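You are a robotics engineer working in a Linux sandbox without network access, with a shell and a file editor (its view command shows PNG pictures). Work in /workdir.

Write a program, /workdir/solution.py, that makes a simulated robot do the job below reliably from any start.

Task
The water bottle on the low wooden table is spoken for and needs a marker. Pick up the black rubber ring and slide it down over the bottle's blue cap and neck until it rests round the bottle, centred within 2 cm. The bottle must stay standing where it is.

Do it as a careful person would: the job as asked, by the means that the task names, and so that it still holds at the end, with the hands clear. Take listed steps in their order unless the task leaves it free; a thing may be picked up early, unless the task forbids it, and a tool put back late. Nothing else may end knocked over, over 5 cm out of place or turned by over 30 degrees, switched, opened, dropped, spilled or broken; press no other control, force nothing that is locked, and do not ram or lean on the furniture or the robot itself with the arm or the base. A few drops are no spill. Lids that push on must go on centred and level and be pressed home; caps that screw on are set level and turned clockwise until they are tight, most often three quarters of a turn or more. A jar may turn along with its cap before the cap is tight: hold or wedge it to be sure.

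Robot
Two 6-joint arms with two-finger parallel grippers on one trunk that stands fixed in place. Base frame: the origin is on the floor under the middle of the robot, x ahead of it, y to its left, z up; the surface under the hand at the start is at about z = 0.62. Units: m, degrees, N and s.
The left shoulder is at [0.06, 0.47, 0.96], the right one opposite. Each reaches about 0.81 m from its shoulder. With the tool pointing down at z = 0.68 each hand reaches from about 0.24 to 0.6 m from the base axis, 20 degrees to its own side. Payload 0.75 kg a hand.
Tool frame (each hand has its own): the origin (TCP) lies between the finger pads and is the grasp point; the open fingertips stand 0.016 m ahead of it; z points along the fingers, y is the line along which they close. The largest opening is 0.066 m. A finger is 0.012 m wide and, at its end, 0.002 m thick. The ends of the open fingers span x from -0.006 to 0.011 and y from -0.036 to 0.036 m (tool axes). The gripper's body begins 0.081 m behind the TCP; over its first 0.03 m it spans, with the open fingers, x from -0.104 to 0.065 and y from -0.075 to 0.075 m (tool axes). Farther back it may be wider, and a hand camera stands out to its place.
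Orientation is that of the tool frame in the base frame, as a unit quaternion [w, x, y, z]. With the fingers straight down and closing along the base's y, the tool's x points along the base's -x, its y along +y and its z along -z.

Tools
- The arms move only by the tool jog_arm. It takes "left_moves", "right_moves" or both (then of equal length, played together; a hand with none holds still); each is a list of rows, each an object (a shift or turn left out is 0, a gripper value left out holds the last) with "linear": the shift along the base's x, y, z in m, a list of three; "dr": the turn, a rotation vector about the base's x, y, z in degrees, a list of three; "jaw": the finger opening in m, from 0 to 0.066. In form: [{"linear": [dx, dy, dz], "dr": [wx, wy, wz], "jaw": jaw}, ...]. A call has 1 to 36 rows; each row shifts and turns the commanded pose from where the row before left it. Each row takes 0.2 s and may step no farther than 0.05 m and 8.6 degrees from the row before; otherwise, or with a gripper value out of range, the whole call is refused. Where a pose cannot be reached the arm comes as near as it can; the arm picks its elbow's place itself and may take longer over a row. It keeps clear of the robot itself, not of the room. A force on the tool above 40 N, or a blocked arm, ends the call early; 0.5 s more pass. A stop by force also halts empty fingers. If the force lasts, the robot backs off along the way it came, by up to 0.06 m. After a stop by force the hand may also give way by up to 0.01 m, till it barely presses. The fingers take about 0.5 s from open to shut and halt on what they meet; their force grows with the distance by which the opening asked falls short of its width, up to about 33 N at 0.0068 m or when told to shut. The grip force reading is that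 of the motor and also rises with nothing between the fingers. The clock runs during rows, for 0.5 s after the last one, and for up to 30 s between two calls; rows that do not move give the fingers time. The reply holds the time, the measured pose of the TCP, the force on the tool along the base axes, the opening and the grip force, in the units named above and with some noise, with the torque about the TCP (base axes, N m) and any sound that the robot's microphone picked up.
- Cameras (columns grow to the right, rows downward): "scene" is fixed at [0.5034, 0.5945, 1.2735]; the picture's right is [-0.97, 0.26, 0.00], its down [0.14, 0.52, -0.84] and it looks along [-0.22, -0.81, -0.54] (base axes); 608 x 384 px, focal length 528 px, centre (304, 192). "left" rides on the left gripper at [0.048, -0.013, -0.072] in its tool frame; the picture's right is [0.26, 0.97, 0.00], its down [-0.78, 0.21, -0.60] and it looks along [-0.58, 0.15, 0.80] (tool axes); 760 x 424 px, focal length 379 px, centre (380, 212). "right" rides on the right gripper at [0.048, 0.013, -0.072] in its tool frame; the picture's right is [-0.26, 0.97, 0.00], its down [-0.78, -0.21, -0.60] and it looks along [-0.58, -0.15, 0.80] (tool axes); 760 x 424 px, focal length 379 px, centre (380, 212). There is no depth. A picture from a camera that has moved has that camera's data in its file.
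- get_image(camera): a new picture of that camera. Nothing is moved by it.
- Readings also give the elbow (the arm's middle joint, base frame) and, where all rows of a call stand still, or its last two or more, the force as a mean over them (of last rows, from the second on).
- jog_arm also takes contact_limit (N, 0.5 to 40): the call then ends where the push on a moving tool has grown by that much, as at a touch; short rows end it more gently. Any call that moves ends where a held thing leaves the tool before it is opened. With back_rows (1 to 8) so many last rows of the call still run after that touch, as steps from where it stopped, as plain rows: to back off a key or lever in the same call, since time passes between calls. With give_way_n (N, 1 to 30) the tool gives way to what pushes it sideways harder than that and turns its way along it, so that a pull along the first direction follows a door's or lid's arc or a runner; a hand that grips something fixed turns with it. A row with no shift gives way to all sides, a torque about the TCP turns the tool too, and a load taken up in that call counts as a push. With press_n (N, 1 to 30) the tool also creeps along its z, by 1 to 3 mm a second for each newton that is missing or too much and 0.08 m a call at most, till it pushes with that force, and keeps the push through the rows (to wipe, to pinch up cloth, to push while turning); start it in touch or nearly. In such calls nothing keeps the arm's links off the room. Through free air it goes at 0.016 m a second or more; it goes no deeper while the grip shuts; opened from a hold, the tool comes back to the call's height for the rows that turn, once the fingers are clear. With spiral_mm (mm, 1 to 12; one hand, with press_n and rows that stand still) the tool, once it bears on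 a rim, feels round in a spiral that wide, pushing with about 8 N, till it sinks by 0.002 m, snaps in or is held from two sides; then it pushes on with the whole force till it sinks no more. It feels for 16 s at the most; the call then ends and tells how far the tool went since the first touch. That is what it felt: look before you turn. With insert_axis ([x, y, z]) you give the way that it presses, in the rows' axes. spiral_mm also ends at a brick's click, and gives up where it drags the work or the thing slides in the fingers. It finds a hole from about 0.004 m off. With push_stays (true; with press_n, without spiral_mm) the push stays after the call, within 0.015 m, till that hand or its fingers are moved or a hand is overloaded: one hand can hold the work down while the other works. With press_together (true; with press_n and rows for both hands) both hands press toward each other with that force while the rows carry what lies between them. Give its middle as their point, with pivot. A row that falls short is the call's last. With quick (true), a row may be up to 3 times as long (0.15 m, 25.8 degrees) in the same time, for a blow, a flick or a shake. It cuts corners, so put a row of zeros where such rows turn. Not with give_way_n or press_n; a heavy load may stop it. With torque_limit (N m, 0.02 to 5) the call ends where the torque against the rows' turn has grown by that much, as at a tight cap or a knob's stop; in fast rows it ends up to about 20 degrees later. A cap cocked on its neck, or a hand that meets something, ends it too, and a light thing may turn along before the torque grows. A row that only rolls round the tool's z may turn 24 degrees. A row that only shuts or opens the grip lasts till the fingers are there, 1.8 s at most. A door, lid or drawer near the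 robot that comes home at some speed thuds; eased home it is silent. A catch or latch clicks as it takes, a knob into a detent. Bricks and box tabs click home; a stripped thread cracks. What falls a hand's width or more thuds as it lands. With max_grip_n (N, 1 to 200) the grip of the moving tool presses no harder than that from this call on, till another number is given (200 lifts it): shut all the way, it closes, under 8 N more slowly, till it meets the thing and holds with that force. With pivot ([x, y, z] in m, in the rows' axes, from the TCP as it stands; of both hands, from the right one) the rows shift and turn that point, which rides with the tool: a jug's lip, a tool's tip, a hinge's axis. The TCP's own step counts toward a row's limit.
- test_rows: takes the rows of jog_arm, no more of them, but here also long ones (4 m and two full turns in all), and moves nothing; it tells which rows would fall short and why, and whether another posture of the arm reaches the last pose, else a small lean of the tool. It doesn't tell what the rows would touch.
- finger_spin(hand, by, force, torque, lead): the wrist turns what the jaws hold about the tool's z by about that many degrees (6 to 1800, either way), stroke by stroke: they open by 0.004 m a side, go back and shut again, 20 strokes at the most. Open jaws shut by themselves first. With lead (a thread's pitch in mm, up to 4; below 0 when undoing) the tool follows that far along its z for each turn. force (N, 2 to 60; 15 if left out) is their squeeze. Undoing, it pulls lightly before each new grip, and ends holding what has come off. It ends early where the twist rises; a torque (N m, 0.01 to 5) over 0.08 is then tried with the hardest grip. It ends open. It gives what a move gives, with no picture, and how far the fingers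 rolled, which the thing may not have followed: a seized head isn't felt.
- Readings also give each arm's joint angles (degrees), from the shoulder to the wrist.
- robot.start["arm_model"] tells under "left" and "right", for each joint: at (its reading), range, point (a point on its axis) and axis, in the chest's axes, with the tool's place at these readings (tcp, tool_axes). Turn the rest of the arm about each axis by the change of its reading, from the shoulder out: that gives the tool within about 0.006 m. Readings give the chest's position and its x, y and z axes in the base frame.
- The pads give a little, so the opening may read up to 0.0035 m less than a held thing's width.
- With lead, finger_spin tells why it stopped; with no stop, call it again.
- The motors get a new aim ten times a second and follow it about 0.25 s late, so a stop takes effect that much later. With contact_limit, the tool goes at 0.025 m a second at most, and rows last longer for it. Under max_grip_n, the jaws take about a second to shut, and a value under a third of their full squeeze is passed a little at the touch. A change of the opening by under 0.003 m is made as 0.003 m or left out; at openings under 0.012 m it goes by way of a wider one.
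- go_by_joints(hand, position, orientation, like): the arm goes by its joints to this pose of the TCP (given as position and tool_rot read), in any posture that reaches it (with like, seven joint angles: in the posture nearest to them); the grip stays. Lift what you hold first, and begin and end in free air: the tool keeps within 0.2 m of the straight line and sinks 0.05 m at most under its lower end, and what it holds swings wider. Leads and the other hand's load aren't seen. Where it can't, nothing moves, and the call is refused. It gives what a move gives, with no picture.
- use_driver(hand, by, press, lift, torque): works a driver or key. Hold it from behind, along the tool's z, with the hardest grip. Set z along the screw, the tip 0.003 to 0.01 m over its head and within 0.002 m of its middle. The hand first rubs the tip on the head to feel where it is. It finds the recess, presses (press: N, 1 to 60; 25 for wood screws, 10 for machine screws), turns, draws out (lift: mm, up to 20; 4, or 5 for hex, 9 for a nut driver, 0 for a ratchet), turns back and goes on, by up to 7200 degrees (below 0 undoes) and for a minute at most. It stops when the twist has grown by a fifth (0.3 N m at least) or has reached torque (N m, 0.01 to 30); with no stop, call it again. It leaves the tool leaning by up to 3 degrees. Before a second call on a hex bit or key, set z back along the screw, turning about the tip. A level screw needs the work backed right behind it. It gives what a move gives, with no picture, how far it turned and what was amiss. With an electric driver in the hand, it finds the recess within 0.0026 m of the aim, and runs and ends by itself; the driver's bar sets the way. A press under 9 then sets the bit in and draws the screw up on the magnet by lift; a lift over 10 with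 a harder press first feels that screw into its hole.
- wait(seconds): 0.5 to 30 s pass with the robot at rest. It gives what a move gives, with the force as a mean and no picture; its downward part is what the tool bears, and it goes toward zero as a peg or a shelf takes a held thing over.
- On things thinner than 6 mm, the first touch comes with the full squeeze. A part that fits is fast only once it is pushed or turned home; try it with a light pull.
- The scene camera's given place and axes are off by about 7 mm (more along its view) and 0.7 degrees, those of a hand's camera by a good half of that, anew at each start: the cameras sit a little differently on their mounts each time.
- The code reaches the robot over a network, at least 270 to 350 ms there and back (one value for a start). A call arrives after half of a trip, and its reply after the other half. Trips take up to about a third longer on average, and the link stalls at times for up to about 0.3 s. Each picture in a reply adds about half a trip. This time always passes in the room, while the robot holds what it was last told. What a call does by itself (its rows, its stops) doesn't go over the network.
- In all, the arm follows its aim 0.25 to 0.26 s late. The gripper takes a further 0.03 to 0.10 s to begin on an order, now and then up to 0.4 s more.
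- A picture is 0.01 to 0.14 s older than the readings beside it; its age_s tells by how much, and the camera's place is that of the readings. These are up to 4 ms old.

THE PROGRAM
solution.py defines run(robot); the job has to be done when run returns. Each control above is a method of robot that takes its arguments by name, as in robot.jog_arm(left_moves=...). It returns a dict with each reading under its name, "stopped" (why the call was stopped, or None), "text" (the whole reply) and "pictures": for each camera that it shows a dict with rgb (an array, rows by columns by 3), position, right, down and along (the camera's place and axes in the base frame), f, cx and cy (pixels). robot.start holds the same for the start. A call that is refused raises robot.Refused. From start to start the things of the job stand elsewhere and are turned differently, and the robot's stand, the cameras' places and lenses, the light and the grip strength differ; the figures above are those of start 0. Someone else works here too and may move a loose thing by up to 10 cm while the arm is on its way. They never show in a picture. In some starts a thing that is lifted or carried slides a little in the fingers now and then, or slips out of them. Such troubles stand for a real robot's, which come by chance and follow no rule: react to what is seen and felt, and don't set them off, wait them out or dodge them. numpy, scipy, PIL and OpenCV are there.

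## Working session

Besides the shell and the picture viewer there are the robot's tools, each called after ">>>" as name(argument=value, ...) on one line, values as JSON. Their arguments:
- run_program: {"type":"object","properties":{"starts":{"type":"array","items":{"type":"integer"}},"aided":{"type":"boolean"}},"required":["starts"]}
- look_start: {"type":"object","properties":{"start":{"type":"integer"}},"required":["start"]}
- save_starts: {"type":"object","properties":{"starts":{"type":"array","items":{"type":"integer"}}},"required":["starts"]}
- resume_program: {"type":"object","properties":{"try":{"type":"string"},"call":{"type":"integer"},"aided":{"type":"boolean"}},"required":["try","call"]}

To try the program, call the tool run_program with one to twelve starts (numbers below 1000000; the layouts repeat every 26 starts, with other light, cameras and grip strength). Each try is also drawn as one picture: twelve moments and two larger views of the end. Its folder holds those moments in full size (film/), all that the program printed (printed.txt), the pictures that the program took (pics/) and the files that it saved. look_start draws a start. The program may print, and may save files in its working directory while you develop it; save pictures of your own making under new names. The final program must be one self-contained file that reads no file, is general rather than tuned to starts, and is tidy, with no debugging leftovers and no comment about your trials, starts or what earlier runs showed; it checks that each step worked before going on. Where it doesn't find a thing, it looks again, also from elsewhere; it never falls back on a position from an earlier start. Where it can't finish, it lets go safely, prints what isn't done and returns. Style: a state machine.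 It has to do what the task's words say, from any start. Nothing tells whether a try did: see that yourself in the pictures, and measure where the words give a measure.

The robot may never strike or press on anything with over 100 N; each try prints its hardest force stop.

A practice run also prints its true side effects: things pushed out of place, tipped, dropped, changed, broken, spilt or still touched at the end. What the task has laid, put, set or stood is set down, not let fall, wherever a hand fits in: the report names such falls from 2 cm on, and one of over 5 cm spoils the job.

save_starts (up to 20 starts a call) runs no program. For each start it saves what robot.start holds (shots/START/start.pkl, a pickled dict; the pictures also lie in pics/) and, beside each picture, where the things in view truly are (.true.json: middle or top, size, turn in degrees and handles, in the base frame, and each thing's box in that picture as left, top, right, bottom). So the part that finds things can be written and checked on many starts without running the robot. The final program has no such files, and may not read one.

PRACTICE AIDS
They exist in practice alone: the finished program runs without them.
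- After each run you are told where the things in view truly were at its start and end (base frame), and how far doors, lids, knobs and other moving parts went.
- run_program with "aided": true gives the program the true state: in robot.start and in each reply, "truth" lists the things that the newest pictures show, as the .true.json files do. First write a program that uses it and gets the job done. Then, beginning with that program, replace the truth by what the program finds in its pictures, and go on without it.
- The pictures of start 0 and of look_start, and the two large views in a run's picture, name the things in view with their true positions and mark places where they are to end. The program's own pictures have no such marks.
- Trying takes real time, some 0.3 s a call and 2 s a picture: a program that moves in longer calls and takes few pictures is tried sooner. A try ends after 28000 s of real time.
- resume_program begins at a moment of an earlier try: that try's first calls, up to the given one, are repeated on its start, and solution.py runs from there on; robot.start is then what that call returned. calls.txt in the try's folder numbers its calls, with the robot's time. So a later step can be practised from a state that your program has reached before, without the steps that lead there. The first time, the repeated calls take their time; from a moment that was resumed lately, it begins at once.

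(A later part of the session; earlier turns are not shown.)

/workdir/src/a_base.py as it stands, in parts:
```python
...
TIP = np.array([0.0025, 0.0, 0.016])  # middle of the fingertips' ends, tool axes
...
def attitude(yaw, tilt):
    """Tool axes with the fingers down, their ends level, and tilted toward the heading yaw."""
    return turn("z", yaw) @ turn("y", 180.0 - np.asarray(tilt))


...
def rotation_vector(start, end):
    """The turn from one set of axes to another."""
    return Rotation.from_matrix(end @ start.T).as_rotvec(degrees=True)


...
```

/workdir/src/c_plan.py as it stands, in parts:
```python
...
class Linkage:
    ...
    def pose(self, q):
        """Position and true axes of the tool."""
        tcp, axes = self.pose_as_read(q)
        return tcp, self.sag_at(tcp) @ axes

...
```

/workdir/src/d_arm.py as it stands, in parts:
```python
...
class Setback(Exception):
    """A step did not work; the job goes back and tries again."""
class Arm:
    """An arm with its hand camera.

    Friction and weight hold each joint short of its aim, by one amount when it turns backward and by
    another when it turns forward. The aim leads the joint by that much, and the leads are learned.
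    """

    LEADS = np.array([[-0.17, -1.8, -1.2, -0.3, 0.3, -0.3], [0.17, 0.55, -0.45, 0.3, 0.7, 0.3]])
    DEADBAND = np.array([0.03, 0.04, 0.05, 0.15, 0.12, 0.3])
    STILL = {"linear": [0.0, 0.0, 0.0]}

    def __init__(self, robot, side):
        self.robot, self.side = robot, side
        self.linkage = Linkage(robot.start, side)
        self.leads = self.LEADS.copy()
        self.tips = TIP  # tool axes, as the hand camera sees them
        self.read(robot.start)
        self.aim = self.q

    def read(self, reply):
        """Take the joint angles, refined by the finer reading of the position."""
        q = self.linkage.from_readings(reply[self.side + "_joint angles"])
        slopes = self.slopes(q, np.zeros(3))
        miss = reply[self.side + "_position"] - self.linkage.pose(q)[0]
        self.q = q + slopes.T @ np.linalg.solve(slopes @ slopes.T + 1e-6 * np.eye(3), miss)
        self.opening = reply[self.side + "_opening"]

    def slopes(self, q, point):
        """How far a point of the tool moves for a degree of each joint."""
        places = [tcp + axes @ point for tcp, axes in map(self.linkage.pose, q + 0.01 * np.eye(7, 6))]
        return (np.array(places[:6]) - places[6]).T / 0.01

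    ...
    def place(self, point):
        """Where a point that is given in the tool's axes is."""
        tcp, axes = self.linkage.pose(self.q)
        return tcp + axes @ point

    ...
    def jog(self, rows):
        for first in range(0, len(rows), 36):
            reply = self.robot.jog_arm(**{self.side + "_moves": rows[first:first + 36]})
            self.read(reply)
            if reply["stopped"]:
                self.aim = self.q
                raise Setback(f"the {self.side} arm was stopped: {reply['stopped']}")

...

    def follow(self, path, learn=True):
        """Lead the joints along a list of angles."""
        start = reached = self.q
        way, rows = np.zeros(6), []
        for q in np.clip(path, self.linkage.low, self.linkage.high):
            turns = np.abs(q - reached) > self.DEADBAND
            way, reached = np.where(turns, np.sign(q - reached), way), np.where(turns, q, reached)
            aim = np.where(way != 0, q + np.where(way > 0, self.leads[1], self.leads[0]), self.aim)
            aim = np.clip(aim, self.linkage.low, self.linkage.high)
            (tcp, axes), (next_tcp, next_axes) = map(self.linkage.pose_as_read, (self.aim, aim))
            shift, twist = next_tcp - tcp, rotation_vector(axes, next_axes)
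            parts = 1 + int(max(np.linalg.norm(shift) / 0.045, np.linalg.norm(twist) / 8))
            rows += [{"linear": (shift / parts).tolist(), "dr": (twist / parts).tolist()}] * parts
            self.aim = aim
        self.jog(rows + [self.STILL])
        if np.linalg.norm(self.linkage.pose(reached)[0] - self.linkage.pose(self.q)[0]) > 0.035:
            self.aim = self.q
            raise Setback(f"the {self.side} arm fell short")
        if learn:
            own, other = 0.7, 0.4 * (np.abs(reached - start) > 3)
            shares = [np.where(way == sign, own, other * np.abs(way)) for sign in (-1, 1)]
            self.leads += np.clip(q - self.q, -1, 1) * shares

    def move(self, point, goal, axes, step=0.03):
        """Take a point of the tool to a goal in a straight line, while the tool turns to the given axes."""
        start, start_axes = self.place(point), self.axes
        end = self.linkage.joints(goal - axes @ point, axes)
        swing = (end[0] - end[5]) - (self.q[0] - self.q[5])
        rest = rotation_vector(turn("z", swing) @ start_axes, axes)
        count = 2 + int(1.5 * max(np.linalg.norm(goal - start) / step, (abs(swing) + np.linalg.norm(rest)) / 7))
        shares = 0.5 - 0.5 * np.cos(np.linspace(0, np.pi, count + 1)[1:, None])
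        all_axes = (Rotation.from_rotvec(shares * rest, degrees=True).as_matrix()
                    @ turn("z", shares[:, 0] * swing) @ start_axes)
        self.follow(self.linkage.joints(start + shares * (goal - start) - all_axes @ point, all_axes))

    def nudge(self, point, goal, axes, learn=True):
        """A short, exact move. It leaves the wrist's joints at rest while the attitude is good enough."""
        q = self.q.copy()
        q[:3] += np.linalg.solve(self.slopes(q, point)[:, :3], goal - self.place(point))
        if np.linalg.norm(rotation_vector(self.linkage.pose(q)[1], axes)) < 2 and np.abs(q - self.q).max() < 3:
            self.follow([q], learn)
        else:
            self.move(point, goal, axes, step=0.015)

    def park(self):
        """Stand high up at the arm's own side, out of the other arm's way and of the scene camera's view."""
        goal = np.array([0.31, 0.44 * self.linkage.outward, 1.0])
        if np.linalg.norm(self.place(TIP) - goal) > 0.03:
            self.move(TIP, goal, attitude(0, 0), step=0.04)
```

```bash
cd /workdir && cut -c1-250 runs/019_start13/printed.txt | head -85
```

```text
== survey #0 t=0.0  ring[0.466, -0.159, 0.623] t0 bot[0.332, -0.001] t0
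== choose #1 t=0.0  ring[0.466, -0.159, 0.623] t0 bot[0.332, -0.001] t0
   plan [ 445.5 -154.5  622.5] [313.1   -1.54 845.  ] Plan(cost=np.float64(0.0), side='right', pick=Approach(cost=np.float64(0.0), yaw=np.float64(39.279693243957894), tilt=np.float64(0.0), top=array([ 0.43, -0.16,  0.9 ])), spot=None, put=Approach(co
== approach #1 t=0.0  ring[0.466, -0.159, 0.623] t0 bot[0.332, -0.001] t0
   mv #2 l n15 to [ 311.27  439.64 1013.96] err [ 0.89 -0.09 14.01] dq [ 0.66 -1.15 -1.71 -0.85  1.43  0.82] lead [-0.49 -0.65  1.26  0.83 -0.73 -0.52] F [11.8, -2.0, 2.1] m39.6
   jaw 0.05 0.05 0.0  ring[0.466, -0.159, 0.623] t0 bot[0.332, -0.001] t0
   mv #4 r n10 to [ 434.78 -162.03  903.19] err [0.97 1.71 3.2 ] dq [-0.27 -0.06 -0.52  0.9   0.22 -0.4 ] lead [ 0.44  0.61 -0.68 -0.6   0.08  0.1 ] F [-14.2, -11.2, -1.7] m41.3
   mv #6 r n7 to [ 432.24 -163.12  803.89] err [-1.63  0.72  1.78] dq [-0.02 -0.48  0.51  0.59 -0.32 -0.4 ] lead [ 0.38  1.08 -0.75 -0.89  0.46  0.86] F [1.4, 2.6, 5.8] m34.2
   mv #8 r n8 to [ 430.03 -166.67  680.83] err [-3.73 -2.59 -1.7 ] dq [ 0.01 -0.13  0.74  0.1  -0.05 -0.1 ] lead [ 0.35  1.06 -1.78 -0.81  0.41  0.84] F [-11.9, -8.6, 7.9] m19.7
   tips #10 [ -5.99 -16.49  97.83] base [ 429.08 -172.69  679.7 ] n [-0.19 -0.24] sh 0.050 q 1.00  ring[0.466, -0.159, 0.623] t0 bot[0.332, -0.001] t0
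   ring #11 [  3.87 -32.09 157.26] base [ 445.5 -154.5  622.5] n [0. 0.] sh 0.000 q 0.00  ring[0.466, -0.159, 0.623] t0 bot[0.332, -0.001] t0
   ring #11 [ -5.98 -16.9  169.32] base [ 467.22 -155.44  621.75] n [-2.11 -1.47] sh 0.000 q 1.00  ring[0.466, -0.159, 0.623] t0 bot[0.332, -0.001] t0
      sag [0.2  2.57 0.  ]
== close_in #11 t=15.8  ring[0.466, -0.159, 0.623] t0 bot[0.332, -0.001] t0
   mv #12 r n6 to [ 458.62 -158.    644.  ] err [-1.86 -2.64 -0.27] dq [-0.15 -0.32  0.81  0.18 -0.29 -0.85] lead [ 0.09  1.34 -2.37 -0.96  0.69  0.83] F [-12.8, -10.3, 9.0] m12.0
   ring #13 [ -3.48 -22.65 120.68] base [ 464.82 -157.72  620.54] n [0.02 0.07] sh 0.000 q 1.00  ring[0.466, -0.159, 0.623] t0 bot[0.332, -0.001] t0
      sag [0.24 2.5  0.  ]
   mv #14 r n3 to [ 463.36 -152.95  627.9 ] err [-0.63  0.14 -0.88] dq [-0.01  0.03  0.17  0.25 -0.28 -0.67] lead [ 0.39  1.22 -2.3  -1.16  1.04  1.48] F [-13.2, -11.2, 9.4] m8.8
   ring #15 [ -6.07 -18.25 103.99] base [ 464.81 -157.79  620.64] n [ 0.04 -0.03] sh 0.000 q 1.00  ring[0.466, -0.159, 0.623] t0 bot[0.332, -0.001] t0
      sag [0.19 2.49 0.  ]
   mv #16 r n1 to [ 464.61 -153.63  622.09] err [-0.62 -1.34 -0.  ] dq [ 0.06 -0.13  0.31 -0.5  -0.04  0.8 ] lead [-0.01  1.36 -2.56 -0.66  1.08  0.68] F [-13.7, -10.3, 9.4] m7.7
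   ring #17 [ -4.97 -15.65  98.61] base [ 464.55 -157.84  620.62] n [-0.19  0.17] sh -0.000 q 1.00  ring[0.466, -0.159, 0.623] t0 bot[0.332, -0.001] t0
      sag [0.44 2.54 0.01]
   mv #18 r n1 to [ 466.08 -150.45  619.9 ] err [0.67 1.31 0.28] dq [ 0.07  0.12 -0.35 -0.01  0.14  0.1 ] lead [ 0.31  1.2  -2.11 -0.65  0.94  0.58] F [-15.5, -12.9, 9.8] m7.1
   ring #19 [ -7.02 -16.24  95.55] base [ 464.73 -157.7   620.74] n [ 0.17 -0.28] sh -0.000 q 1.00  ring[0.466, -0.159, 0.623] t0 bot[0.332, -0.001] t0
      sag [ 0.12  2.59 -0.  ]
   mv #20 r n1 to [ 465.43 -152.98  620.02] err [-0.21 -1.2   0.29] dq [-0.15 -0.04  0.01  0.22  0.31 -0.5 ] lead [ 0.15 -1.37 -1.   -0.87  0.63  1.08] F [15.1, 12.2, -12.1] m7.2
   ring #21 [ -5.24 -14.74  96.64] base [ 464.66 -157.92  620.7 ] n [-0.12  0.06] sh -0.000 q 1.00  ring[0.466, -0.159, 0.623] t0 bot[0.332, -0.001] t0
      sag [0.24 2.64 0.  ]
== grip #21 t=27.1  ring[0.466, -0.159, 0.623] t0 bot[0.332, -0.001] t0
   jaw 0.032 0.0321 0.8  ring[0.466, -0.159, 0.623] t0 bot[0.332, -0.001] t0
   ring #23 [ -5.95 -14.77  98.07] base [ 465.38 -157.98  619.58] n [-0.4 -0.9] sh 0.080 q 0.87  ring[0.466, -0.159, 0.623] t0 bot[0.332, -0.001] t0
   ring #23 [ -5.58 -14.03  94.17] base [ 463.67 -158.35  623.17] n [1.17 2.08] sh 0.140 q 0.87  ring[0.466, -0.159, 0.623] t0 bot[0.332, -0.001] t0
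   ring #23 [ -5.85 -14.57  96.97] base [ 464.89 -158.08  620.59] n [-0.13 -0.21] sh 0.099 q 0.88  ring[0.466, -0.159, 0.623] t0 bot[0.332, -0.001] t0
== lift #23 t=29.8  ring[0.466, -0.159, 0.623] t0 bot[0.332, -0.001] t0
   mv #25 r n8 to [ 454.73 -161.85  677.52] err [ 1.   -0.91 -1.74] dq [-0.11  0.38 -0.4  -0.15  0.25  0.02] lead [ 0.45 -1.76 -0.59 -0.77  0.71  0.78] F [14.8, 11.2, -12.4] m17.5
   mv #26 r n13 to [ 455.77 -157.95  903.68] err [1.91 2.79 3.7 ] dq [ 0.09  0.08 -0.85  0.06  0.21  0.59] lead [ 0.32 -1.73 -1.21 -0.39  0.57  0.38] F [0.5, 0.7, -9.9] m39.5
   ring #27 [ -5.81 -14.42  96.91] base [ 455.85 -163.14  904.32] n [-0.9  -0.73] sh 0.099 q 0.90  ring[0.457, -0.164, 0.905] t1 bot[0.332, -0.001] t0
== carry #27 t=37.0  ring[0.457, -0.164, 0.905] t1 bot[0.332, -0.001] t0
   mv #29 r n12 to [325.73  -3.68 900.49] err [ 1.63  1.69 -0.67] dq [-0.19  0.58 -0.9   0.34  0.31  0.93] lead [ 0.53  0.48 -0.57 -0.67  0.32  0.35] F [-11.6, -22.5, -3.3] m31.5
   ring #30 [ -5.82 -14.41  96.95] base [327.79  -8.41 901.17] n [-0.01 -0.72] sh 0.099 q 0.84  ring[0.33, -0.012, 0.902] t1 bot[0.332, -0.001] t0
   CAP #30 [  0.02 -41.53 149.27] base [330.38   2.6  843.04] n [-0.52  0.12] sh 0.310 q 0.48  ring[0.33, -0.012, 0.902] t1 bot[0.332, -0.001] t0
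== lower #30 t=41.4  ring[0.33, -0.012, 0.902] t1 bot[0.332, -0.001] t0
      sag [0.75 2.8  0.01]
   mv #31 r n4 to [327.73   4.75 876.65] err [ 0.07 -2.57 -1.26] dq [-0.03 -0.08  0.39 -0.29  0.18 -0.01] lead [ 0.51  0.73 -1.22 -0.79  0.22  0.63] F [-11.1, -20.5, -0.2] m27.6
   ring #32 [ -5.81 -14.41  96.87] base [329.9  -0.1 877.5] n [0.04 0.65] sh 0.099 q 0.82  ring[0.332, -0.004, 0.879] t1 bot[0.332, -0.001] t0
   CAP #32 [ -3.41 -32.5  125.51] base [329.95   2.79 843.66] n [-0.36  0.58] sh 0.300 q 0.47  ring[0.332, -0.004, 0.879] t1 bot[0.332, -0.001] t0
      sag [1.35 2.47 0.03]
   mv #33 r n1 to [327.54   7.09 862.48] err [ 0.19 -0.84 -1.23] dq [-0.02 -0.02  0.27 -0.11 -0.15  0.2 ] lead [ 0.52  0.73 -1.38 -0.68  0.37  0.43] F [-11.6, -21.1, -0.9] m25.6
   ring #34 [ -5.81 -14.41  96.83] base [329.43   2.44 863.44] n [0.73 0.87] sh 0.099 q 0.67  ring[0.332, -0.002, 0.865] t2 bot[0.332, -0.001] t0
   CAP #34 [ -5.37 -25.48 113.59] base [329.61   3.08 843.36] n [0.33 0.3 ] sh 0.300 q 0.42  ring[0.332, -0.002, 0.865] t2 bot[0.332, -0.001] t0
      sag [1.21 2.04 0.03]
   mv #35 r n1 to [328.71   7.98 855.77] err [0.76 0.08 0.68] dq [-0.03 -0.08  0.02 -0.11 -0.12  0.1 ] lead [ 0.54  0.8  -1.32 -0.57  0.49  0.33] F [-12.7, -22.9, -2.3] m24.6
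   ring #36 [ -5.82 -14.42  96.97] base [330.45   3.54 856.37] n [0.49 0.9 ] sh 0.099 q 0.59  ring[0.333, -0.001, 0.858] t2 bot[0.332, -0.001] t0
   cap #36 [ -5.5  -22.48 107.2 ] base [329.8    3.23 843.36] n [-0.  0.] sh 0.301 q 0.25  ring[0.333, -0.001, 0.858] t2 bot[0.332, -0.001] t0
   mv #37 r n1 to [328.07   8.4  851.79] err [-0.01  0.71  0.54] dq [ 0.04 -0.06  0.02 -0.01 -0.17 -0.1 ] lead [ 0.48  0.84 -1.33 -0.57  0.66  0.43] F [-12.2, -21.6, -1.5] m24.2
   ring #38 [ -5.76 -14.42  96.53] base [329.91   3.24 852.81] n [0.59 1.19] sh 0.099 q 0.53  ring[0.332, -0.001, 0.854] t2 bot[0.332, -0.001] t0
   cap #38 [ -5.59 -19.91 104.23] base [329.8    3.23 843.36] n [-0. -0.] sh 0.301 q 0.00  ring[0.332, -0.001, 0.854] t2 bot[0.332, -0.001] t0
   mv #39 r n1 to [327.68   8.72 851.48] err [-0.3   0.29  1.87] dq [ 0.05 -0.25  0.11 -0.02 -0.05  0.  ] lead [ 0.42  1.07 -1.43 -0.55  0.71  0.43] F [1.2, -0.9, 5.3] m24.1
   ring #40 [ -5.8  -14.4   96.72] base [329.54   3.99 852.53] n [0.55 1.12] sh 0.099 q 0.55  ring[0.332, 0.0, 0.854] t2 bot[0.332, -0.001] t0
   cap #40 [ -6.74 -19.75 104.02] base [330.12   3.11 843.49] n [-0.  0.] sh 0.301 q 0.12  ring[0.332, 0.0, 0.854] t2 bot[0.332, -0.001] t0
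   mv #41 r n1 to [327.33   8.01 848.21] err [-0.6   0.11 -1.4 ] dq [ 0.06  0.18 -0.06 -0.    0.05 -0.  ] lead [ 0.12  0.82 -1.41 -0.55  0.66  0.43] F [-13.5, -23.4, -1.1] m23.8
   ring #42 [ -5.79 -14.4   96.61] base [328.96   3.15 849.43] n [0.71 1.52] sh 0.099 q 0.53  ring[0.332, -0.001, 0.851] t3 bot[0.332, -0.001] t0
   cap #42 [ -6.24 -17.31 101.99] base [329.8    3.23 843.36] n [-0. -0.] sh 0.301 q 0.00  ring[0.332, -0.001, 0.851] t3 bot[0.332, -0.001] t0
   mv #43 r n1 to [327.98   8.86 851.9 ] err [-0.22  0.78  2.45] dq [ 0.09  0.   -0.48 -0.09  0.46  0.2 ] lead [ 0.05 -1.9  -0.92 -0.46  0.2   0.23] F [-1.5, -1.4, -8.1] m23.9
   ring #44 [ -5.8  -14.42  96.92] base [329.96   4.38 852.71] n [0.58 1.35] sh 0.099 q 0.54  ring[0.332, 0.0, 0.854] t2 bot[0.332, -0.001] t0
   cap #44 [ -6.75 -20.37 104.  ] base [330.09   3.04 843.52] n [ 0. -0.] sh 0.300 q 0.14  ring[0.332, 0.0, 0.854] t2 bot[0.332, -0.001] t0
   mv #45 r n1 to [324.87   3.24 843.07] err [-3.07 -4.04 -6.98] dq [ 0.04  0.01  1.36  0.12 -0.35 -0.1 ] lead [ 0.04  0.87 -1.38 -0.58  0.55  0.33] F [1.1, 3.4, 3.5] m23.8
   ring #46 [ -4.99 -10.9   86.48] base [324.12  -2.93 854.36] n [1.36 2.38] sh 0.099 q 0.23  ring[0.329, -0.006, 0.849] t20 bot[0.332, -0.001] t0
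Setback in <lambda>: the ring has left the fingers
== recover #46 t=56.9  ring[0.329, -0.006, 0.849] t20 bot[0.332, -0.001] t0
   jaw 0.05 0.0498 0.0  ring[0.33, -0.006, 0.847] t37 bot[0.332, -0.001] t0
   mv #48 r n7 to [326.3    2.95 897.47] err [ 0.6   0.01 -2.53] dq [-0.04  0.14  0.22 -0.04 -0.36  0.42] lead [ 0.13 -2.05 -1.28 -0.44  0.78  0.23] F [-0.8, -0.2, -8.8] m25.0
== choose #49 t=61.8  ring[0.33, -0.006, 0.847] t37 bot[0.332, -0.001] t0
   plan [ 465.37 -151.37  619.25] [332.97   1.58 845.  ] Plan(cost=np.float64(0.0), side='right', pick=Approach(cost=np.float64(0.0), yaw=np.float64(38.15025439742216), tilt=np.float64(0.0), top=array([ 0.45, -0.16,  0.9 ])), spot=None, put=Approach(
== approach #49 t=61.8  ring[0.33, -0.006, 0.847] t37 bot[0.332, -0.001] t0
   jaw 0.05 0.0498 0.1  ring[0.33, -0.006, 0.847] t37 bot[0.332, -0.001] t0
   mv #51 r n12 to [ 454.47 -158.71  905.18] err [0.86 1.79 5.2 ] dq [-0.01 -0.19 -0.68  0.28  0.45  0.16] lead [ 0.06 -1.81 -0.12 -0.66 -0.03  0.42] F [8.6, 7.5, -4.0] m39.3
   mv #53 r n7 to [ 452.74 -162.56  799.51] err [-0.84 -1.9  -1.16] dq [-0.08 -0.21  0.64 -0.09 -0.43 -0.01] lead [ 0.13  1.15 -0.97 -0.78  0.53  0.22] F [3.3, 2.4, 6.0] m32.0
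   mv #55 r n8 to [ 449.61 -162.03  678.13] err [-3.85 -1.31 -1.14] dq [ 0.13 -0.16  0.64  0.1   0.02 -0.29] lead [ 0.36  1.25 -1.84 -0.91  0.39  0.92] F [-12.0, -10.1, 7.9] m17.8
   tips #57 [ -6.   -16.54  97.98] base [ 448.87 -167.83  676.66] n [-0.24 -0.1 ] sh 0.050 q 1.00  ring[0.33, -0.006, 0.847] t37 bot[0.332, -0.001] t0
   ring #58 [  2.5  -32.96 157.12] base [ 465.37 -151.37  619.25] n [-0.  0.] sh 0.000 q 0.00  ring[0.33, -0.006, 0.847] t37 bot[0.332, -0.001] t0
Setback in approach: the ring is not where it was
== recover #58 t=73.7  ring[0.33, -0.006, 0.847] t37 bot[0.332, -0.001] t0
   jaw 0.05 0.0498 0.1  ring[0.33, -0.006, 0.847] t37 bot[0.332, -0.001] t0
```

```bash
cd /workdir && cat > dev/e11.py <<'EOF'


np.set_printoptions(precision=2, suppress=True, linewidth=220)
def ramp(arm, aim, n, still=1):
    rows=[]
    for a in np.linspace(arm.aim, aim, n+1)[1:]:
        (p,R),(p2,R2)=map(arm.linkage.pose_as_read,(arm.aim,a))
        rows.append({'linear':(p2-p).tolist(),'dr':rotation_vector(R,R2).tolist()}); arm.aim=a
    arm.jog(rows+[arm.STILL]*still)
def run(robot):
    Arm(robot,'left').park()
    arm=Arm(robot,'right'); g=np.array([0.33,-0.1,0.87]); A=attitude(55,0)
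    arm.move(TIP,g+[0,0,0.04],A); arm.move(TIP,g,A)
    for j,band in ((0,0.7),(1,3.2),(2,1.8)):
        e=np.eye(6)[j]
        for n in (1,4,12):
            q0=arm.q.copy(); print('joint',j,'rows',n)
            for sign in (1,-1,1,-1):
                q1=arm.q.copy(); ramp(arm,arm.aim+sign*band*e,n); print('   rev',sign,'dq',arm.q-q1,'lead',arm.aim-arm.q)
        for n in (1,3):
            out=[]
            for k in range(8):
                q1=arm.q.copy(); ramp(arm,arm.aim-0.06*e,n); out.append((arm.q-q1)[j])
            print('  stairs',n,np.array(out),'lead',arm.aim-arm.q)
    q1=arm.q.copy(); arm.jog([arm.STILL]*20); print('creep',arm.q-q1)
EOF
cat src/a_base.py src/b_see.py src/c_plan.py src/d_arm.py dev/e11.py > solution.py
```

```text
(no output)
```

>>> run_program(starts=[13], aided=true)

```text
start 13: the program ran to its end; ended at 161 s after 88 calls; force stops 0; side effects: none; picture: runs/020_start13/film.png
truly, at the start (base frame, m): rubber sealing ring middle [0.466, -0.159, 0.623], turned 102.0 degrees; water bottle middle [0.332, -0.001, 0.733], turned 84.0 degrees
truly, at the end (base frame, m): rubber sealing ring middle [0.466, -0.159, 0.623], turned 102.0 degrees; water bottle middle [0.332, -0.001, 0.733], turned 84.0 degrees
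.67  0.53  0.68]
   rev -1 dq [ 0.04 -0.26 -0.25 -0.09  0.59  0.  ] lead [ 0.18 -1.69 -0.69 -0.58 -0.05  0.68]
joint 1 rows 4
   rev 1 dq [-0.02  0.44  0.    0.09 -0.22  0.1 ] lead [ 0.2   1.07 -0.69 -0.68  0.16  0.58]
   rev -1 dq [ 0.01 -0.55 -0.    0.01  0.12 -0.1 ] lead [ 0.18 -1.58 -0.69 -0.68  0.04  0.68]
   rev 1 dq [-0.02  0.71  0.03 -0.07 -0.19  0.2 ] lead [ 0.21  0.91 -0.71 -0.61  0.23  0.48]
   rev -1 dq [-0.   -0.47 -0.12  0.06  0.18 -0.  ] lead [ 0.21 -1.82 -0.6  -0.67  0.06  0.48]
joint 1 rows 12
   rev 1 dq [-0.06  0.33  0.02  0.12 -0.3  -0.3 ] lead [ 0.27  1.05 -0.62 -0.79  0.35  0.78]
   rev -1 dq [ 0.01 -0.64 -0.   -0.1   0.11  0.  ] lead [ 0.26 -1.51 -0.62 -0.69  0.24  0.78]
   rev 1 dq [-0.02  0.64  0.02 -0.11 -0.1   0.1 ] lead [ 0.28  1.05 -0.64 -0.58  0.34  0.68]
   rev -1 dq [ 0.01 -0.66 -0.06  0.1   0.18  0.  ] lead [ 0.28 -1.49 -0.58 -0.69  0.16  0.68]
  stairs 1 [-0.01  0.   -0.01 -0.15  0.    0.   -0.23  0.  ] lead [ 0.28 -1.56 -0.59 -0.69  0.14  0.68]
  stairs 3 [ 0.   -0.19  0.    0.   -0.2   0.   -0.15 -0.23] lead [ 0.31 -1.26 -0.59 -0.67  0.15  0.58]
joint 2 rows 1
   rev 1 dq [ 0.07 -0.12  1.63 -0.07 -0.07  0.1 ] lead [ 0.24 -1.14 -0.42 -0.6   0.23  0.48]
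   rev -1 dq [-0.   -0.05 -0.9   0.2  -0.02  0.  ] lead [ 0.24 -1.09 -1.32 -0.8   0.25  0.48]
   rev 1 dq [ 0.04 -0.08  1.19 -0.18  0.03  0.1 ] lead [ 0.2  -1.01 -0.71 -0.62  0.22  0.38]
   rev -1 dq [ 0.    0.   -1.48  0.2   0.17  0.  ] lead [ 0.2  -1.01 -1.03 -0.82  0.05  0.38]
joint 2 rows 4
   rev 1 dq [-0.03 -0.03  1.16 -0.11 -0.22 -0.  ] lead [ 0.23 -0.98 -0.39 -0.7   0.26  0.38]
   rev -1 dq [ 0.    0.01 -1.21  0.    0.19  0.  ] lead [ 0.23 -0.99 -0.98 -0.71  0.07  0.38]
   rev 1 dq [ 0.    0.02  1.44  0.2  -0.18 -0.  ] lead [ 0.22 -1.01 -0.62 -0.91  0.26  0.38]
   rev -1 dq [-0.01 -0.06 -1.42 -0.1   0.21 -0.  ] lead [ 0.23 -0.96 -1.   -0.8   0.04  0.38]
joint 2 rows 12
   rev 1 dq [ 0.03 -0.02  1.32 -0.09 -0.28 -0.1 ] lead [ 0.21 -0.94 -0.52 -0.71  0.32  0.48]
   rev -1 dq [-0.04  0.03 -1.24 -0.02  0.26 -0.  ] lead [ 0.25 -0.97 -1.08 -0.7   0.06  0.48]
   rev 1 dq [-0.02 -0.05  1.53  0.19 -0.36 -0.1 ] lead [ 0.27 -0.92 -0.81 -0.89  0.42  0.58]
   rev -1 dq [-0.01 -0.03 -1.51 -0.    0.36  0.  ] lead [ 0.28 -0.9  -1.1  -0.89  0.06  0.58]
  stairs 1 [ 0.   -0.11 -0.19 -0.01 -0.03 -0.07 -0.23 -0.01] lead [ 0.26 -0.88 -0.96 -0.79  0.07  0.58]
  stairs 3 [-0.09 -0.09 -0.29  0.02  0.   -0.04  0.   -0.25] lead [ 0.26 -0.92 -0.69 -0.79  0.05  0.58]
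creep [0. 0. 0. 0. 0. 0.]
```

```bash
cd /workdir && cat runs/020_start13/printed.txt
```

```text
joint 0 rows 1
   rev 1 dq [ 0.71  0.18 -0.01  0.01  0.    0.2 ] lead [ 0.6   0.69 -0.37 -0.9   0.37  0.58]
   rev -1 dq [-0.24 -0.02  0.14 -0.02 -0.06  0.  ] lead [ 0.14  0.72 -0.51 -0.88  0.43  0.58]
   rev 1 dq [ 0.32  0.   -0.    0.01 -0.    0.  ] lead [ 0.52  0.72 -0.51 -0.89  0.43  0.58]
   rev -1 dq [-0.33 -0.    0.   -0.01  0.    0.  ] lead [ 0.15  0.72 -0.51 -0.88  0.43  0.58]
joint 0 rows 4
   rev 1 dq [ 0.32 -0.02 -0.    0.01  0.01  0.1 ] lead [ 0.54  0.74 -0.51 -0.89  0.42  0.48]
   rev -1 dq [-0.3   0.03  0.   -0.1  -0.01 -0.1 ] lead [ 0.13  0.71 -0.52 -0.79  0.43  0.58]
   rev 1 dq [ 0.25 -0.02 -0.03  0.02 -0.01  0.1 ] lead [ 0.58  0.73 -0.49 -0.81  0.44  0.48]
   rev -1 dq [-0.23  0.03  0.03 -0.01  0.01 -0.2 ] lead [ 0.11  0.7  -0.52 -0.8   0.43  0.68]
joint 0 rows 12
   rev 1 dq [ 0.36  0.01 -0.03  0.02 -0.02  0.2 ] lead [ 0.45  0.68 -0.5  -0.82  0.45  0.48]
   rev -1 dq [-0.35 -0.02  0.02 -0.02  0.02 -0.1 ] lead [ 0.11  0.7  -0.51 -0.8   0.43  0.58]
   rev 1 dq [ 0.28  0.01 -0.   -0.01 -0.01  0.1 ] lead [ 0.53  0.69 -0.51 -0.79  0.44  0.48]
   rev -1 dq [-0.29 -0.03  0.    0.    0.01 -0.1 ] lead [ 0.12  0.72 -0.51 -0.79  0.43  0.58]
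  stairs 1 [-0.1  -0.08 -0.05 -0.04  0.   -0.03 -0.11 -0.1 ] lead [ 0.14  0.71 -0.54 -0.79  0.41  0.48]
  stairs 3 [-0.07  0.   -0.1  -0.04 -0.07 -0.04 -0.06 -0.04] lead [ 0.07  0.76 -0.61 -0.79  0.45  0.58]
joint 1 rows 1
   rev 1 dq [-0.05  2.99  0.02 -0.08  0.02  0.  ] lead [ 0.12  0.97 -0.63 -0.71  0.43  0.58]
   rev -1 dq [-0.03 -0.57 -0.08 -0.11  0.27  0.  ] lead [ 0.16 -1.66 -0.55 -0.59  0.16  0.58]
   rev 1 dq [-0.06  0.28  0.39  0.08 -0.37 -0.1 ] lead [ 0.21  1.25 -0.94 -0.67  0.53  0.68]
   rev -1 dq [ 0.04 -0.26 -0.25 -0.09  0.59  0.  ] lead [ 0.18 -1.69 -0.69 -0.58 -0.05  0.68]
joint 1 rows 4
   rev 1 dq [-0.02  0.44  0.    0.09 -0.22  0.1 ] lead [ 0.2   1.07 -0.69 -0.68  0.16  0.58]
   rev -1 dq [ 0.01 -0.55 -0.    0.01  0.12 -0.1 ] lead [ 0.18 -1.58 -0.69 -0.68  0.04  0.68]
   rev 1 dq [-0.02  0.71  0.03 -0.07 -0.19  0.2 ] lead [ 0.21  0.91 -0.71 -0.61  0.23  0.48]
   rev -1 dq [-0.   -0.47 -0.12  0.06  0.18 -0.  ] lead [ 0.21 -1.82 -0.6  -0.67  0.06  0.48]
joint 1 rows 12
   rev 1 dq [-0.06  0.33  0.02  0.12 -0.3  -0.3 ] lead [ 0.27  1.05 -0.62 -0.79  0.35  0.78]
   rev -1 dq [ 0.01 -0.64 -0.   -0.1   0.11  0.  ] lead [ 0.26 -1.51 -0.62 -0.69  0.24  0.78]
   rev 1 dq [-0.02  0.64  0.02 -0.11 -0.1   0.1 ] lead [ 0.28  1.05 -0.64 -0.58  0.34  0.68]
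   rev -1 dq [ 0.01 -0.66 -0.06  0.1   0.18  0.  ] lead [ 0.28 -1.49 -0.58 -0.69  0.16  0.68]
  stairs 1 [-0.01  0.   -0.01 -0.15  0.    0.   -0.23  0.  ] lead [ 0.28 -1.56 -0.59 -0.69  0.14  0.68]
  stairs 3 [ 0.   -0.19  0.    0.   -0.2   0.   -0.15 -0.23] lead [ 0.31 -1.26 -0.59 -0.67  0.15  0.58]
joint 2 rows 1
   rev 1 dq [ 0.07 -0.12  1.63 -0.07 -0.07  0.1 ] lead [ 0.24 -1.14 -0.42 -0.6   0.23  0.48]
   rev -1 dq [-0.   -0.05 -0.9   0.2  -0.02  0.  ] lead [ 0.24 -1.09 -1.32 -0.8   0.25  0.48]
   rev 1 dq [ 0.04 -0.08  1.19 -0.18  0.03  0.1 ] lead [ 0.2  -1.01 -0.71 -0.62  0.22  0.38]
   rev -1 dq [ 0.    0.   -1.48  0.2   0.17  0.  ] lead [ 0.2  -1.01 -1.03 -0.82  0.05  0.38]
joint 2 rows 4
   rev 1 dq [-0.03 -0.03  1.16 -0.11 -0.22 -0.  ] lead [ 0.23 -0.98 -0.39 -0.7   0.26  0.38]
   rev -1 dq [ 0.    0.01 -1.21  0.    0.19  0.  ] lead [ 0.23 -0.99 -0.98 -0.71  0.07  0.38]
   rev 1 dq [ 0.    0.02  1.44  0.2  -0.18 -0.  ] lead [ 0.22 -1.01 -0.62 -0.91  0.26  0.38]
   rev -1 dq [-0.01 -0.06 -1.42 -0.1   0.21 -0.  ] lead [ 0.23 -0.96 -1.   -0.8   0.04  0.38]
joint 2 rows 12
   rev 1 dq [ 0.03 -0.02  1.32 -0.09 -0.28 -0.1 ] lead [ 0.21 -0.94 -0.52 -0.71  0.32  0.48]
   rev -1 dq [-0.04  0.03 -1.24 -0.02  0.26 -0.  ] lead [ 0.25 -0.97 -1.08 -0.7   0.06  0.48]
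   rev 1 dq [-0.02 -0.05  1.53  0.19 -0.36 -0.1 ] lead [ 0.27 -0.92 -0.81 -0.89  0.42  0.58]
   rev -1 dq [-0.01 -0.03 -1.51 -0.    0.36  0.  ] lead [ 0.28 -0.9  -1.1  -0.89  0.06  0.58]
  stairs 1 [ 0.   -0.11 -0.19 -0.01 -0.03 -0.07 -0.23 -0.01] lead [ 0.26 -0.88 -0.96 -0.79  0.07  0.58]
  stairs 3 [-0.09 -0.09 -0.29  0.02  0.   -0.04  0.   -0.25] lead [ 0.26 -0.92 -0.69 -0.79  0.05  0.58]
creep [0. 0. 0. 0. 0. 0.]
```

```bash
cd /workdir && python3 - <<'EOF'
s=open('src/d_arm.py').read()
i=s.index("    def follow("); j=s.index("    def move(")
s=s[:i]+'''    def follow(self, path, learn=True):
        """Lead the joints along a list of angles."""
        start = reached = self.q
        way, rows = np.zeros(6), []
        for q in np.clip(path, self.linkage.low, self.linkage.high):
            turns = np.abs(q - reached) > self.DEADBAND
            way, reached = np.where(turns, np.sign(q - reached), way), np.where(turns, q, reached)
            lead, push = np.where(way > 0, self.leads[1], self.leads[0]), self.push * (self.push * way > 0)
            aim = np.clip(np.where(way != 0, q + lead + push, self.aim), self.linkage.low, self.linkage.high)
            (tcp, axes), (next_tcp, next_axes) = map(self.linkage.pose_as_read, (self.aim, aim))
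            shift, twist = next_tcp - tcp, rotation_vector(axes, next_axes)
            parts = 1 + int(max(np.linalg.norm(shift) / (0.045 if len(path) > 3 else 0.005), np.linalg.norm(twist) / 8))
            rows += [{"linear": (shift / parts).tolist(), "dr": (twist / parts).tolist()}] * parts
            self.aim = aim
        self.jog(rows + [self.STILL])
        if np.linalg.norm(self.linkage.pose(reached)[0] - self.linkage.pose(self.q)[0]) > 0.035:
            self.aim = self.q
            raise Setback(f"the {self.side} arm fell short")
        stuck = (way != 0) & (way * (self.q - start) < 0.3 * np.abs(q - start)) & (len(path) <= 3)
        self.push = np.where(stuck & learn, push + np.clip(q - self.q, -0.3, 0.3), 0)
        if learn:
            other = 0.4 * (np.abs(reached - start) > 3)
            shares = [np.where(way == sign, 0.6, other * np.abs(way)) for sign in (-1, 1)]
            self.leads += np.clip(self.aim - self.q - lead, -1, 1) * shares * ~stuck

'''+s[j:]
s=s.replace("        self.tips = TIP","        self.push = np.zeros(6)  # further lead, for a joint that has stuck\n        self.tips = TIP")
i=s.index("    def nudge("); j=s.index("    def park(")
s=s[:i]+'''    def nudge(self, point, goal, axes, slack=0.0007, learn=True):
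        """A short move by the joints that stick least. A height that is within the slack is left alone."""
        miss = goal - self.place(point)
        joints = [0, 4, 1] if abs(miss[2]) > slack else [0, 4]
        q = self.q.copy()
        q[joints] += np.linalg.solve(self.slopes(q, point)[:len(joints), joints], miss[:len(joints)])
        if np.linalg.norm(rotation_vector(self.linkage.pose(q)[1], axes)) < 2.5 and np.abs(q - self.q).max() < 3:
            self.follow([q], learn)
        else:
            self.move(point, goal, axes, step=0.015)

    def settle(self, point, goal, axes, tolerance, slack):
        """Nudge a point to a goal: sideways to within the tolerance, in height to within the slack."""
        for _ in range(10):
            miss = goal - self.place(point)
            if np.linalg.norm(miss[:2]) < tolerance and abs(miss[2]) < slack:
                return
            self.nudge(point, goal, axes, slack)

'''+s[j:]
s=s.replace("[0.03, 0.04, 0.05, 0.15, 0.12, 0.3]","[0.02, 0.04, 0.05, 0.15, 0.04, 0.3]")
open('src/d_arm.py','w').write(s)
EOF
cat > dev/e12.py <<'EOF'


np.set_printoptions(precision=2, suppress=True, linewidth=220)
def run(robot):
    Arm(robot,'left').park()
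    arm=Arm(robot,'right'); rng=np.random.default_rng(0)
    f=arm.follow
    def fol(path,learn=True):
        q0=arm.q; f(path,learn); print('     n',len(path),'want',path[-1]-q0,'got',arm.q-q0,'lead',arm.aim-arm.q,'err',(arm.place(TIP)-G[0])*1000)
    arm.follow=fol
    for g,A in ((np.array([0.33,-0.1,0.90]),attitude(55,0)),(np.array([0.45,0.05,0.90]),attitude(53,22))):
      for k in range(4):
        G=[g+np.r_[rng.normal(0,.004,2),0]]; print('trial')
        for h in (0.035,0.02,0.011,0.006):
            G=[G[0]*[1,1,0]+[0,0,0.9+h]]; arm.nudge(TIP,G[0],A)
        G=[G[0]*[1,1,0]+[0,0,0.902]]; print('  settle'); arm.settle(TIP,G[0],A,0.00025,0.001)
        G=[G[0]*[1,1,0]+[0,0,0.8985]]; print('  press'); arm.settle(TIP,G[0],A,0.00025,0.001)
EOF
cat src/a_base.py src/b_see.py src/c_plan.py src/d_arm.py dev/e12.py > solution.py
```

```text
(no output)
```

>>> run_program(starts=[13], aided=true)

```text
start 13: the program ran to its end; ended at 299 s after 169 calls; force stops 0; side effects: none; picture: runs/021_start13/film.png
truly, at the start (base frame, m): rubber sealing ring middle [0.466, -0.159, 0.623], turned 102.0 degrees; water bottle middle [0.332, -0.001, 0.733], turned 84.0 degrees
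truly, at the end (base frame, m): rubber sealing ring middle [0.466, -0.159, 0.623], turned 102.0 degrees; water bottle middle [0.332, -0.001, 0.733], turned 84.0 degrees
15  0.    0.   -0.24  0.  ] got [-0.17  1.37 -1.29  0.21  0.23 -0.  ] lead [ 0.07 -0.39  0.32 -0.54 -0.15  0.59] err [0.24 2.53 5.41]
     n 1 want [-0.12  1.23  0.    0.    0.41  0.  ] got [-0.19  1.13  0.67  0.1   0.66 -0.1 ] lead [ 0.16 -0.21 -0.35 -0.65  0.24  0.69] err [-1.56 -2.79 -3.53]
     n 1 want [ 0.04  0.23  0.    0.   -0.95  0.  ] got [ 0.01  0.47 -0.53  0.1  -0.12 -0.  ] lead [ 0.43 -0.48  0.18 -0.75 -0.51  0.69] err [-0.86 -1.14 -0.22]
  settle
     n 2 want [ 0.34 -3.22  7.49 -1.05 -6.87 -0.21] got [ 0.42 -2.54  6.53 -1.22 -5.9   0.1 ] lead [ 0.35 -3.44  1.49 -0.62 -0.96  0.59] err [-0.7  -0.3  -2.71]
     n 1 want [-0.03 -0.23  0.    0.   -0.12  0.  ] got [-0.03 -0.26  0.67  0.02 -0.2  -0.  ] lead [ 0.13 -3.13  0.82 -0.64 -0.2   0.59] err [-1.33 -1.65 -3.93]
     n 1 want [-0.01 -0.29  0.    0.   -0.51  0.  ] got [-0.09 -0.27 -0.03  0.3  -0.45 -0.1 ] lead [ 0.22 -3.17  0.85 -0.94 -0.3   0.69] err [-0.18 -0.05 -0.08]
  press
     n 1 want [-0.01  0.32  0.    0.   -0.13  0.  ] got [-0.   -0.01  0.81 -0.3  -0.38 -0.  ] lead [ 0.22 -0.34  0.04 -0.64 -0.02  0.69] err [-0.28 -1.99 -1.31]
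     n 1 want [ 0.09 -0.06  0.    0.   -0.48  0.  ] got [ 0.02 -0.31  0.09  0.1  -0.9   0.  ] lead [ 0.44 -2.9  -0.05 -0.75  0.3   0.69] err [1.19 0.87 2.86]
     n 1 want [0.04 0.21 0.   0.   0.34 0.  ] got [ 0.14 -0.02 -0.06 -0.32  0.15  0.2 ] lead [ 0.34 -0.44  0.01 -0.43  0.13  0.49] err [0.64 0.93 3.26]
     n 1 want [-0.    0.26  0.    0.    0.25  0.  ] got [ 0.01  0.02  0.66  0.1  -0.25 -0.2 ] lead [ 0.33 -0.2  -0.65 -0.53  0.56  0.69] err [-0.66 -0.06 -0.97]
     n 1 want [-0.04  0.    0.    0.   -0.13  0.  ] got [-0.05  0.06 -0.45  0.19 -0.08 -0.1 ] lead [ 0.14 -0.26 -0.2  -0.72  0.08  0.79] err [0.38 1.47 1.37]
     n 1 want [-0.05  0.07  0.    0.    0.38  0.  ] got [-0.06  0.03 -0.07  0.01  0.06 -0.  ] lead [ 0.14 -0.62 -0.13 -0.73  0.38  0.79] err [0.88 1.16 1.46]
     n 1 want [0.   0.08 0.   0.   0.39 0.  ] got [-0.03 -0.04  0.32 -0.11  0.05  0.2 ] lead [ 0.17 -0.51 -0.45 -0.62  0.7   0.59] err [ 0.65 -0.31 -0.26]
     n 1 want [0.06 0.   0.   0.   0.04 0.  ] got [-0.01  0.02 -0.04  0.13  0.06  0.  ] lead [ 0.42 -0.54 -0.42 -0.75  0.64  0.59] err [ 0.33 -0.19 -0.37]
     n 1 want [0.03 0.   0.   0.   0.01 0.  ] got [0. 0. 0. 0. 0. 0.] lead [ 0.46 -0.54 -0.42 -0.75  0.64  0.59] err [ 0.33 -0.19 -0.37]
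     n 1 want [0.03 0.   0.   0.   0.01 0.  ] got [0.11 0.01 0.01 0.   0.   0.1 ] lead [ 0.38 -0.55 -0.42 -0.75  0.64  0.49] err [-0.68  0.51 -0.57]
```

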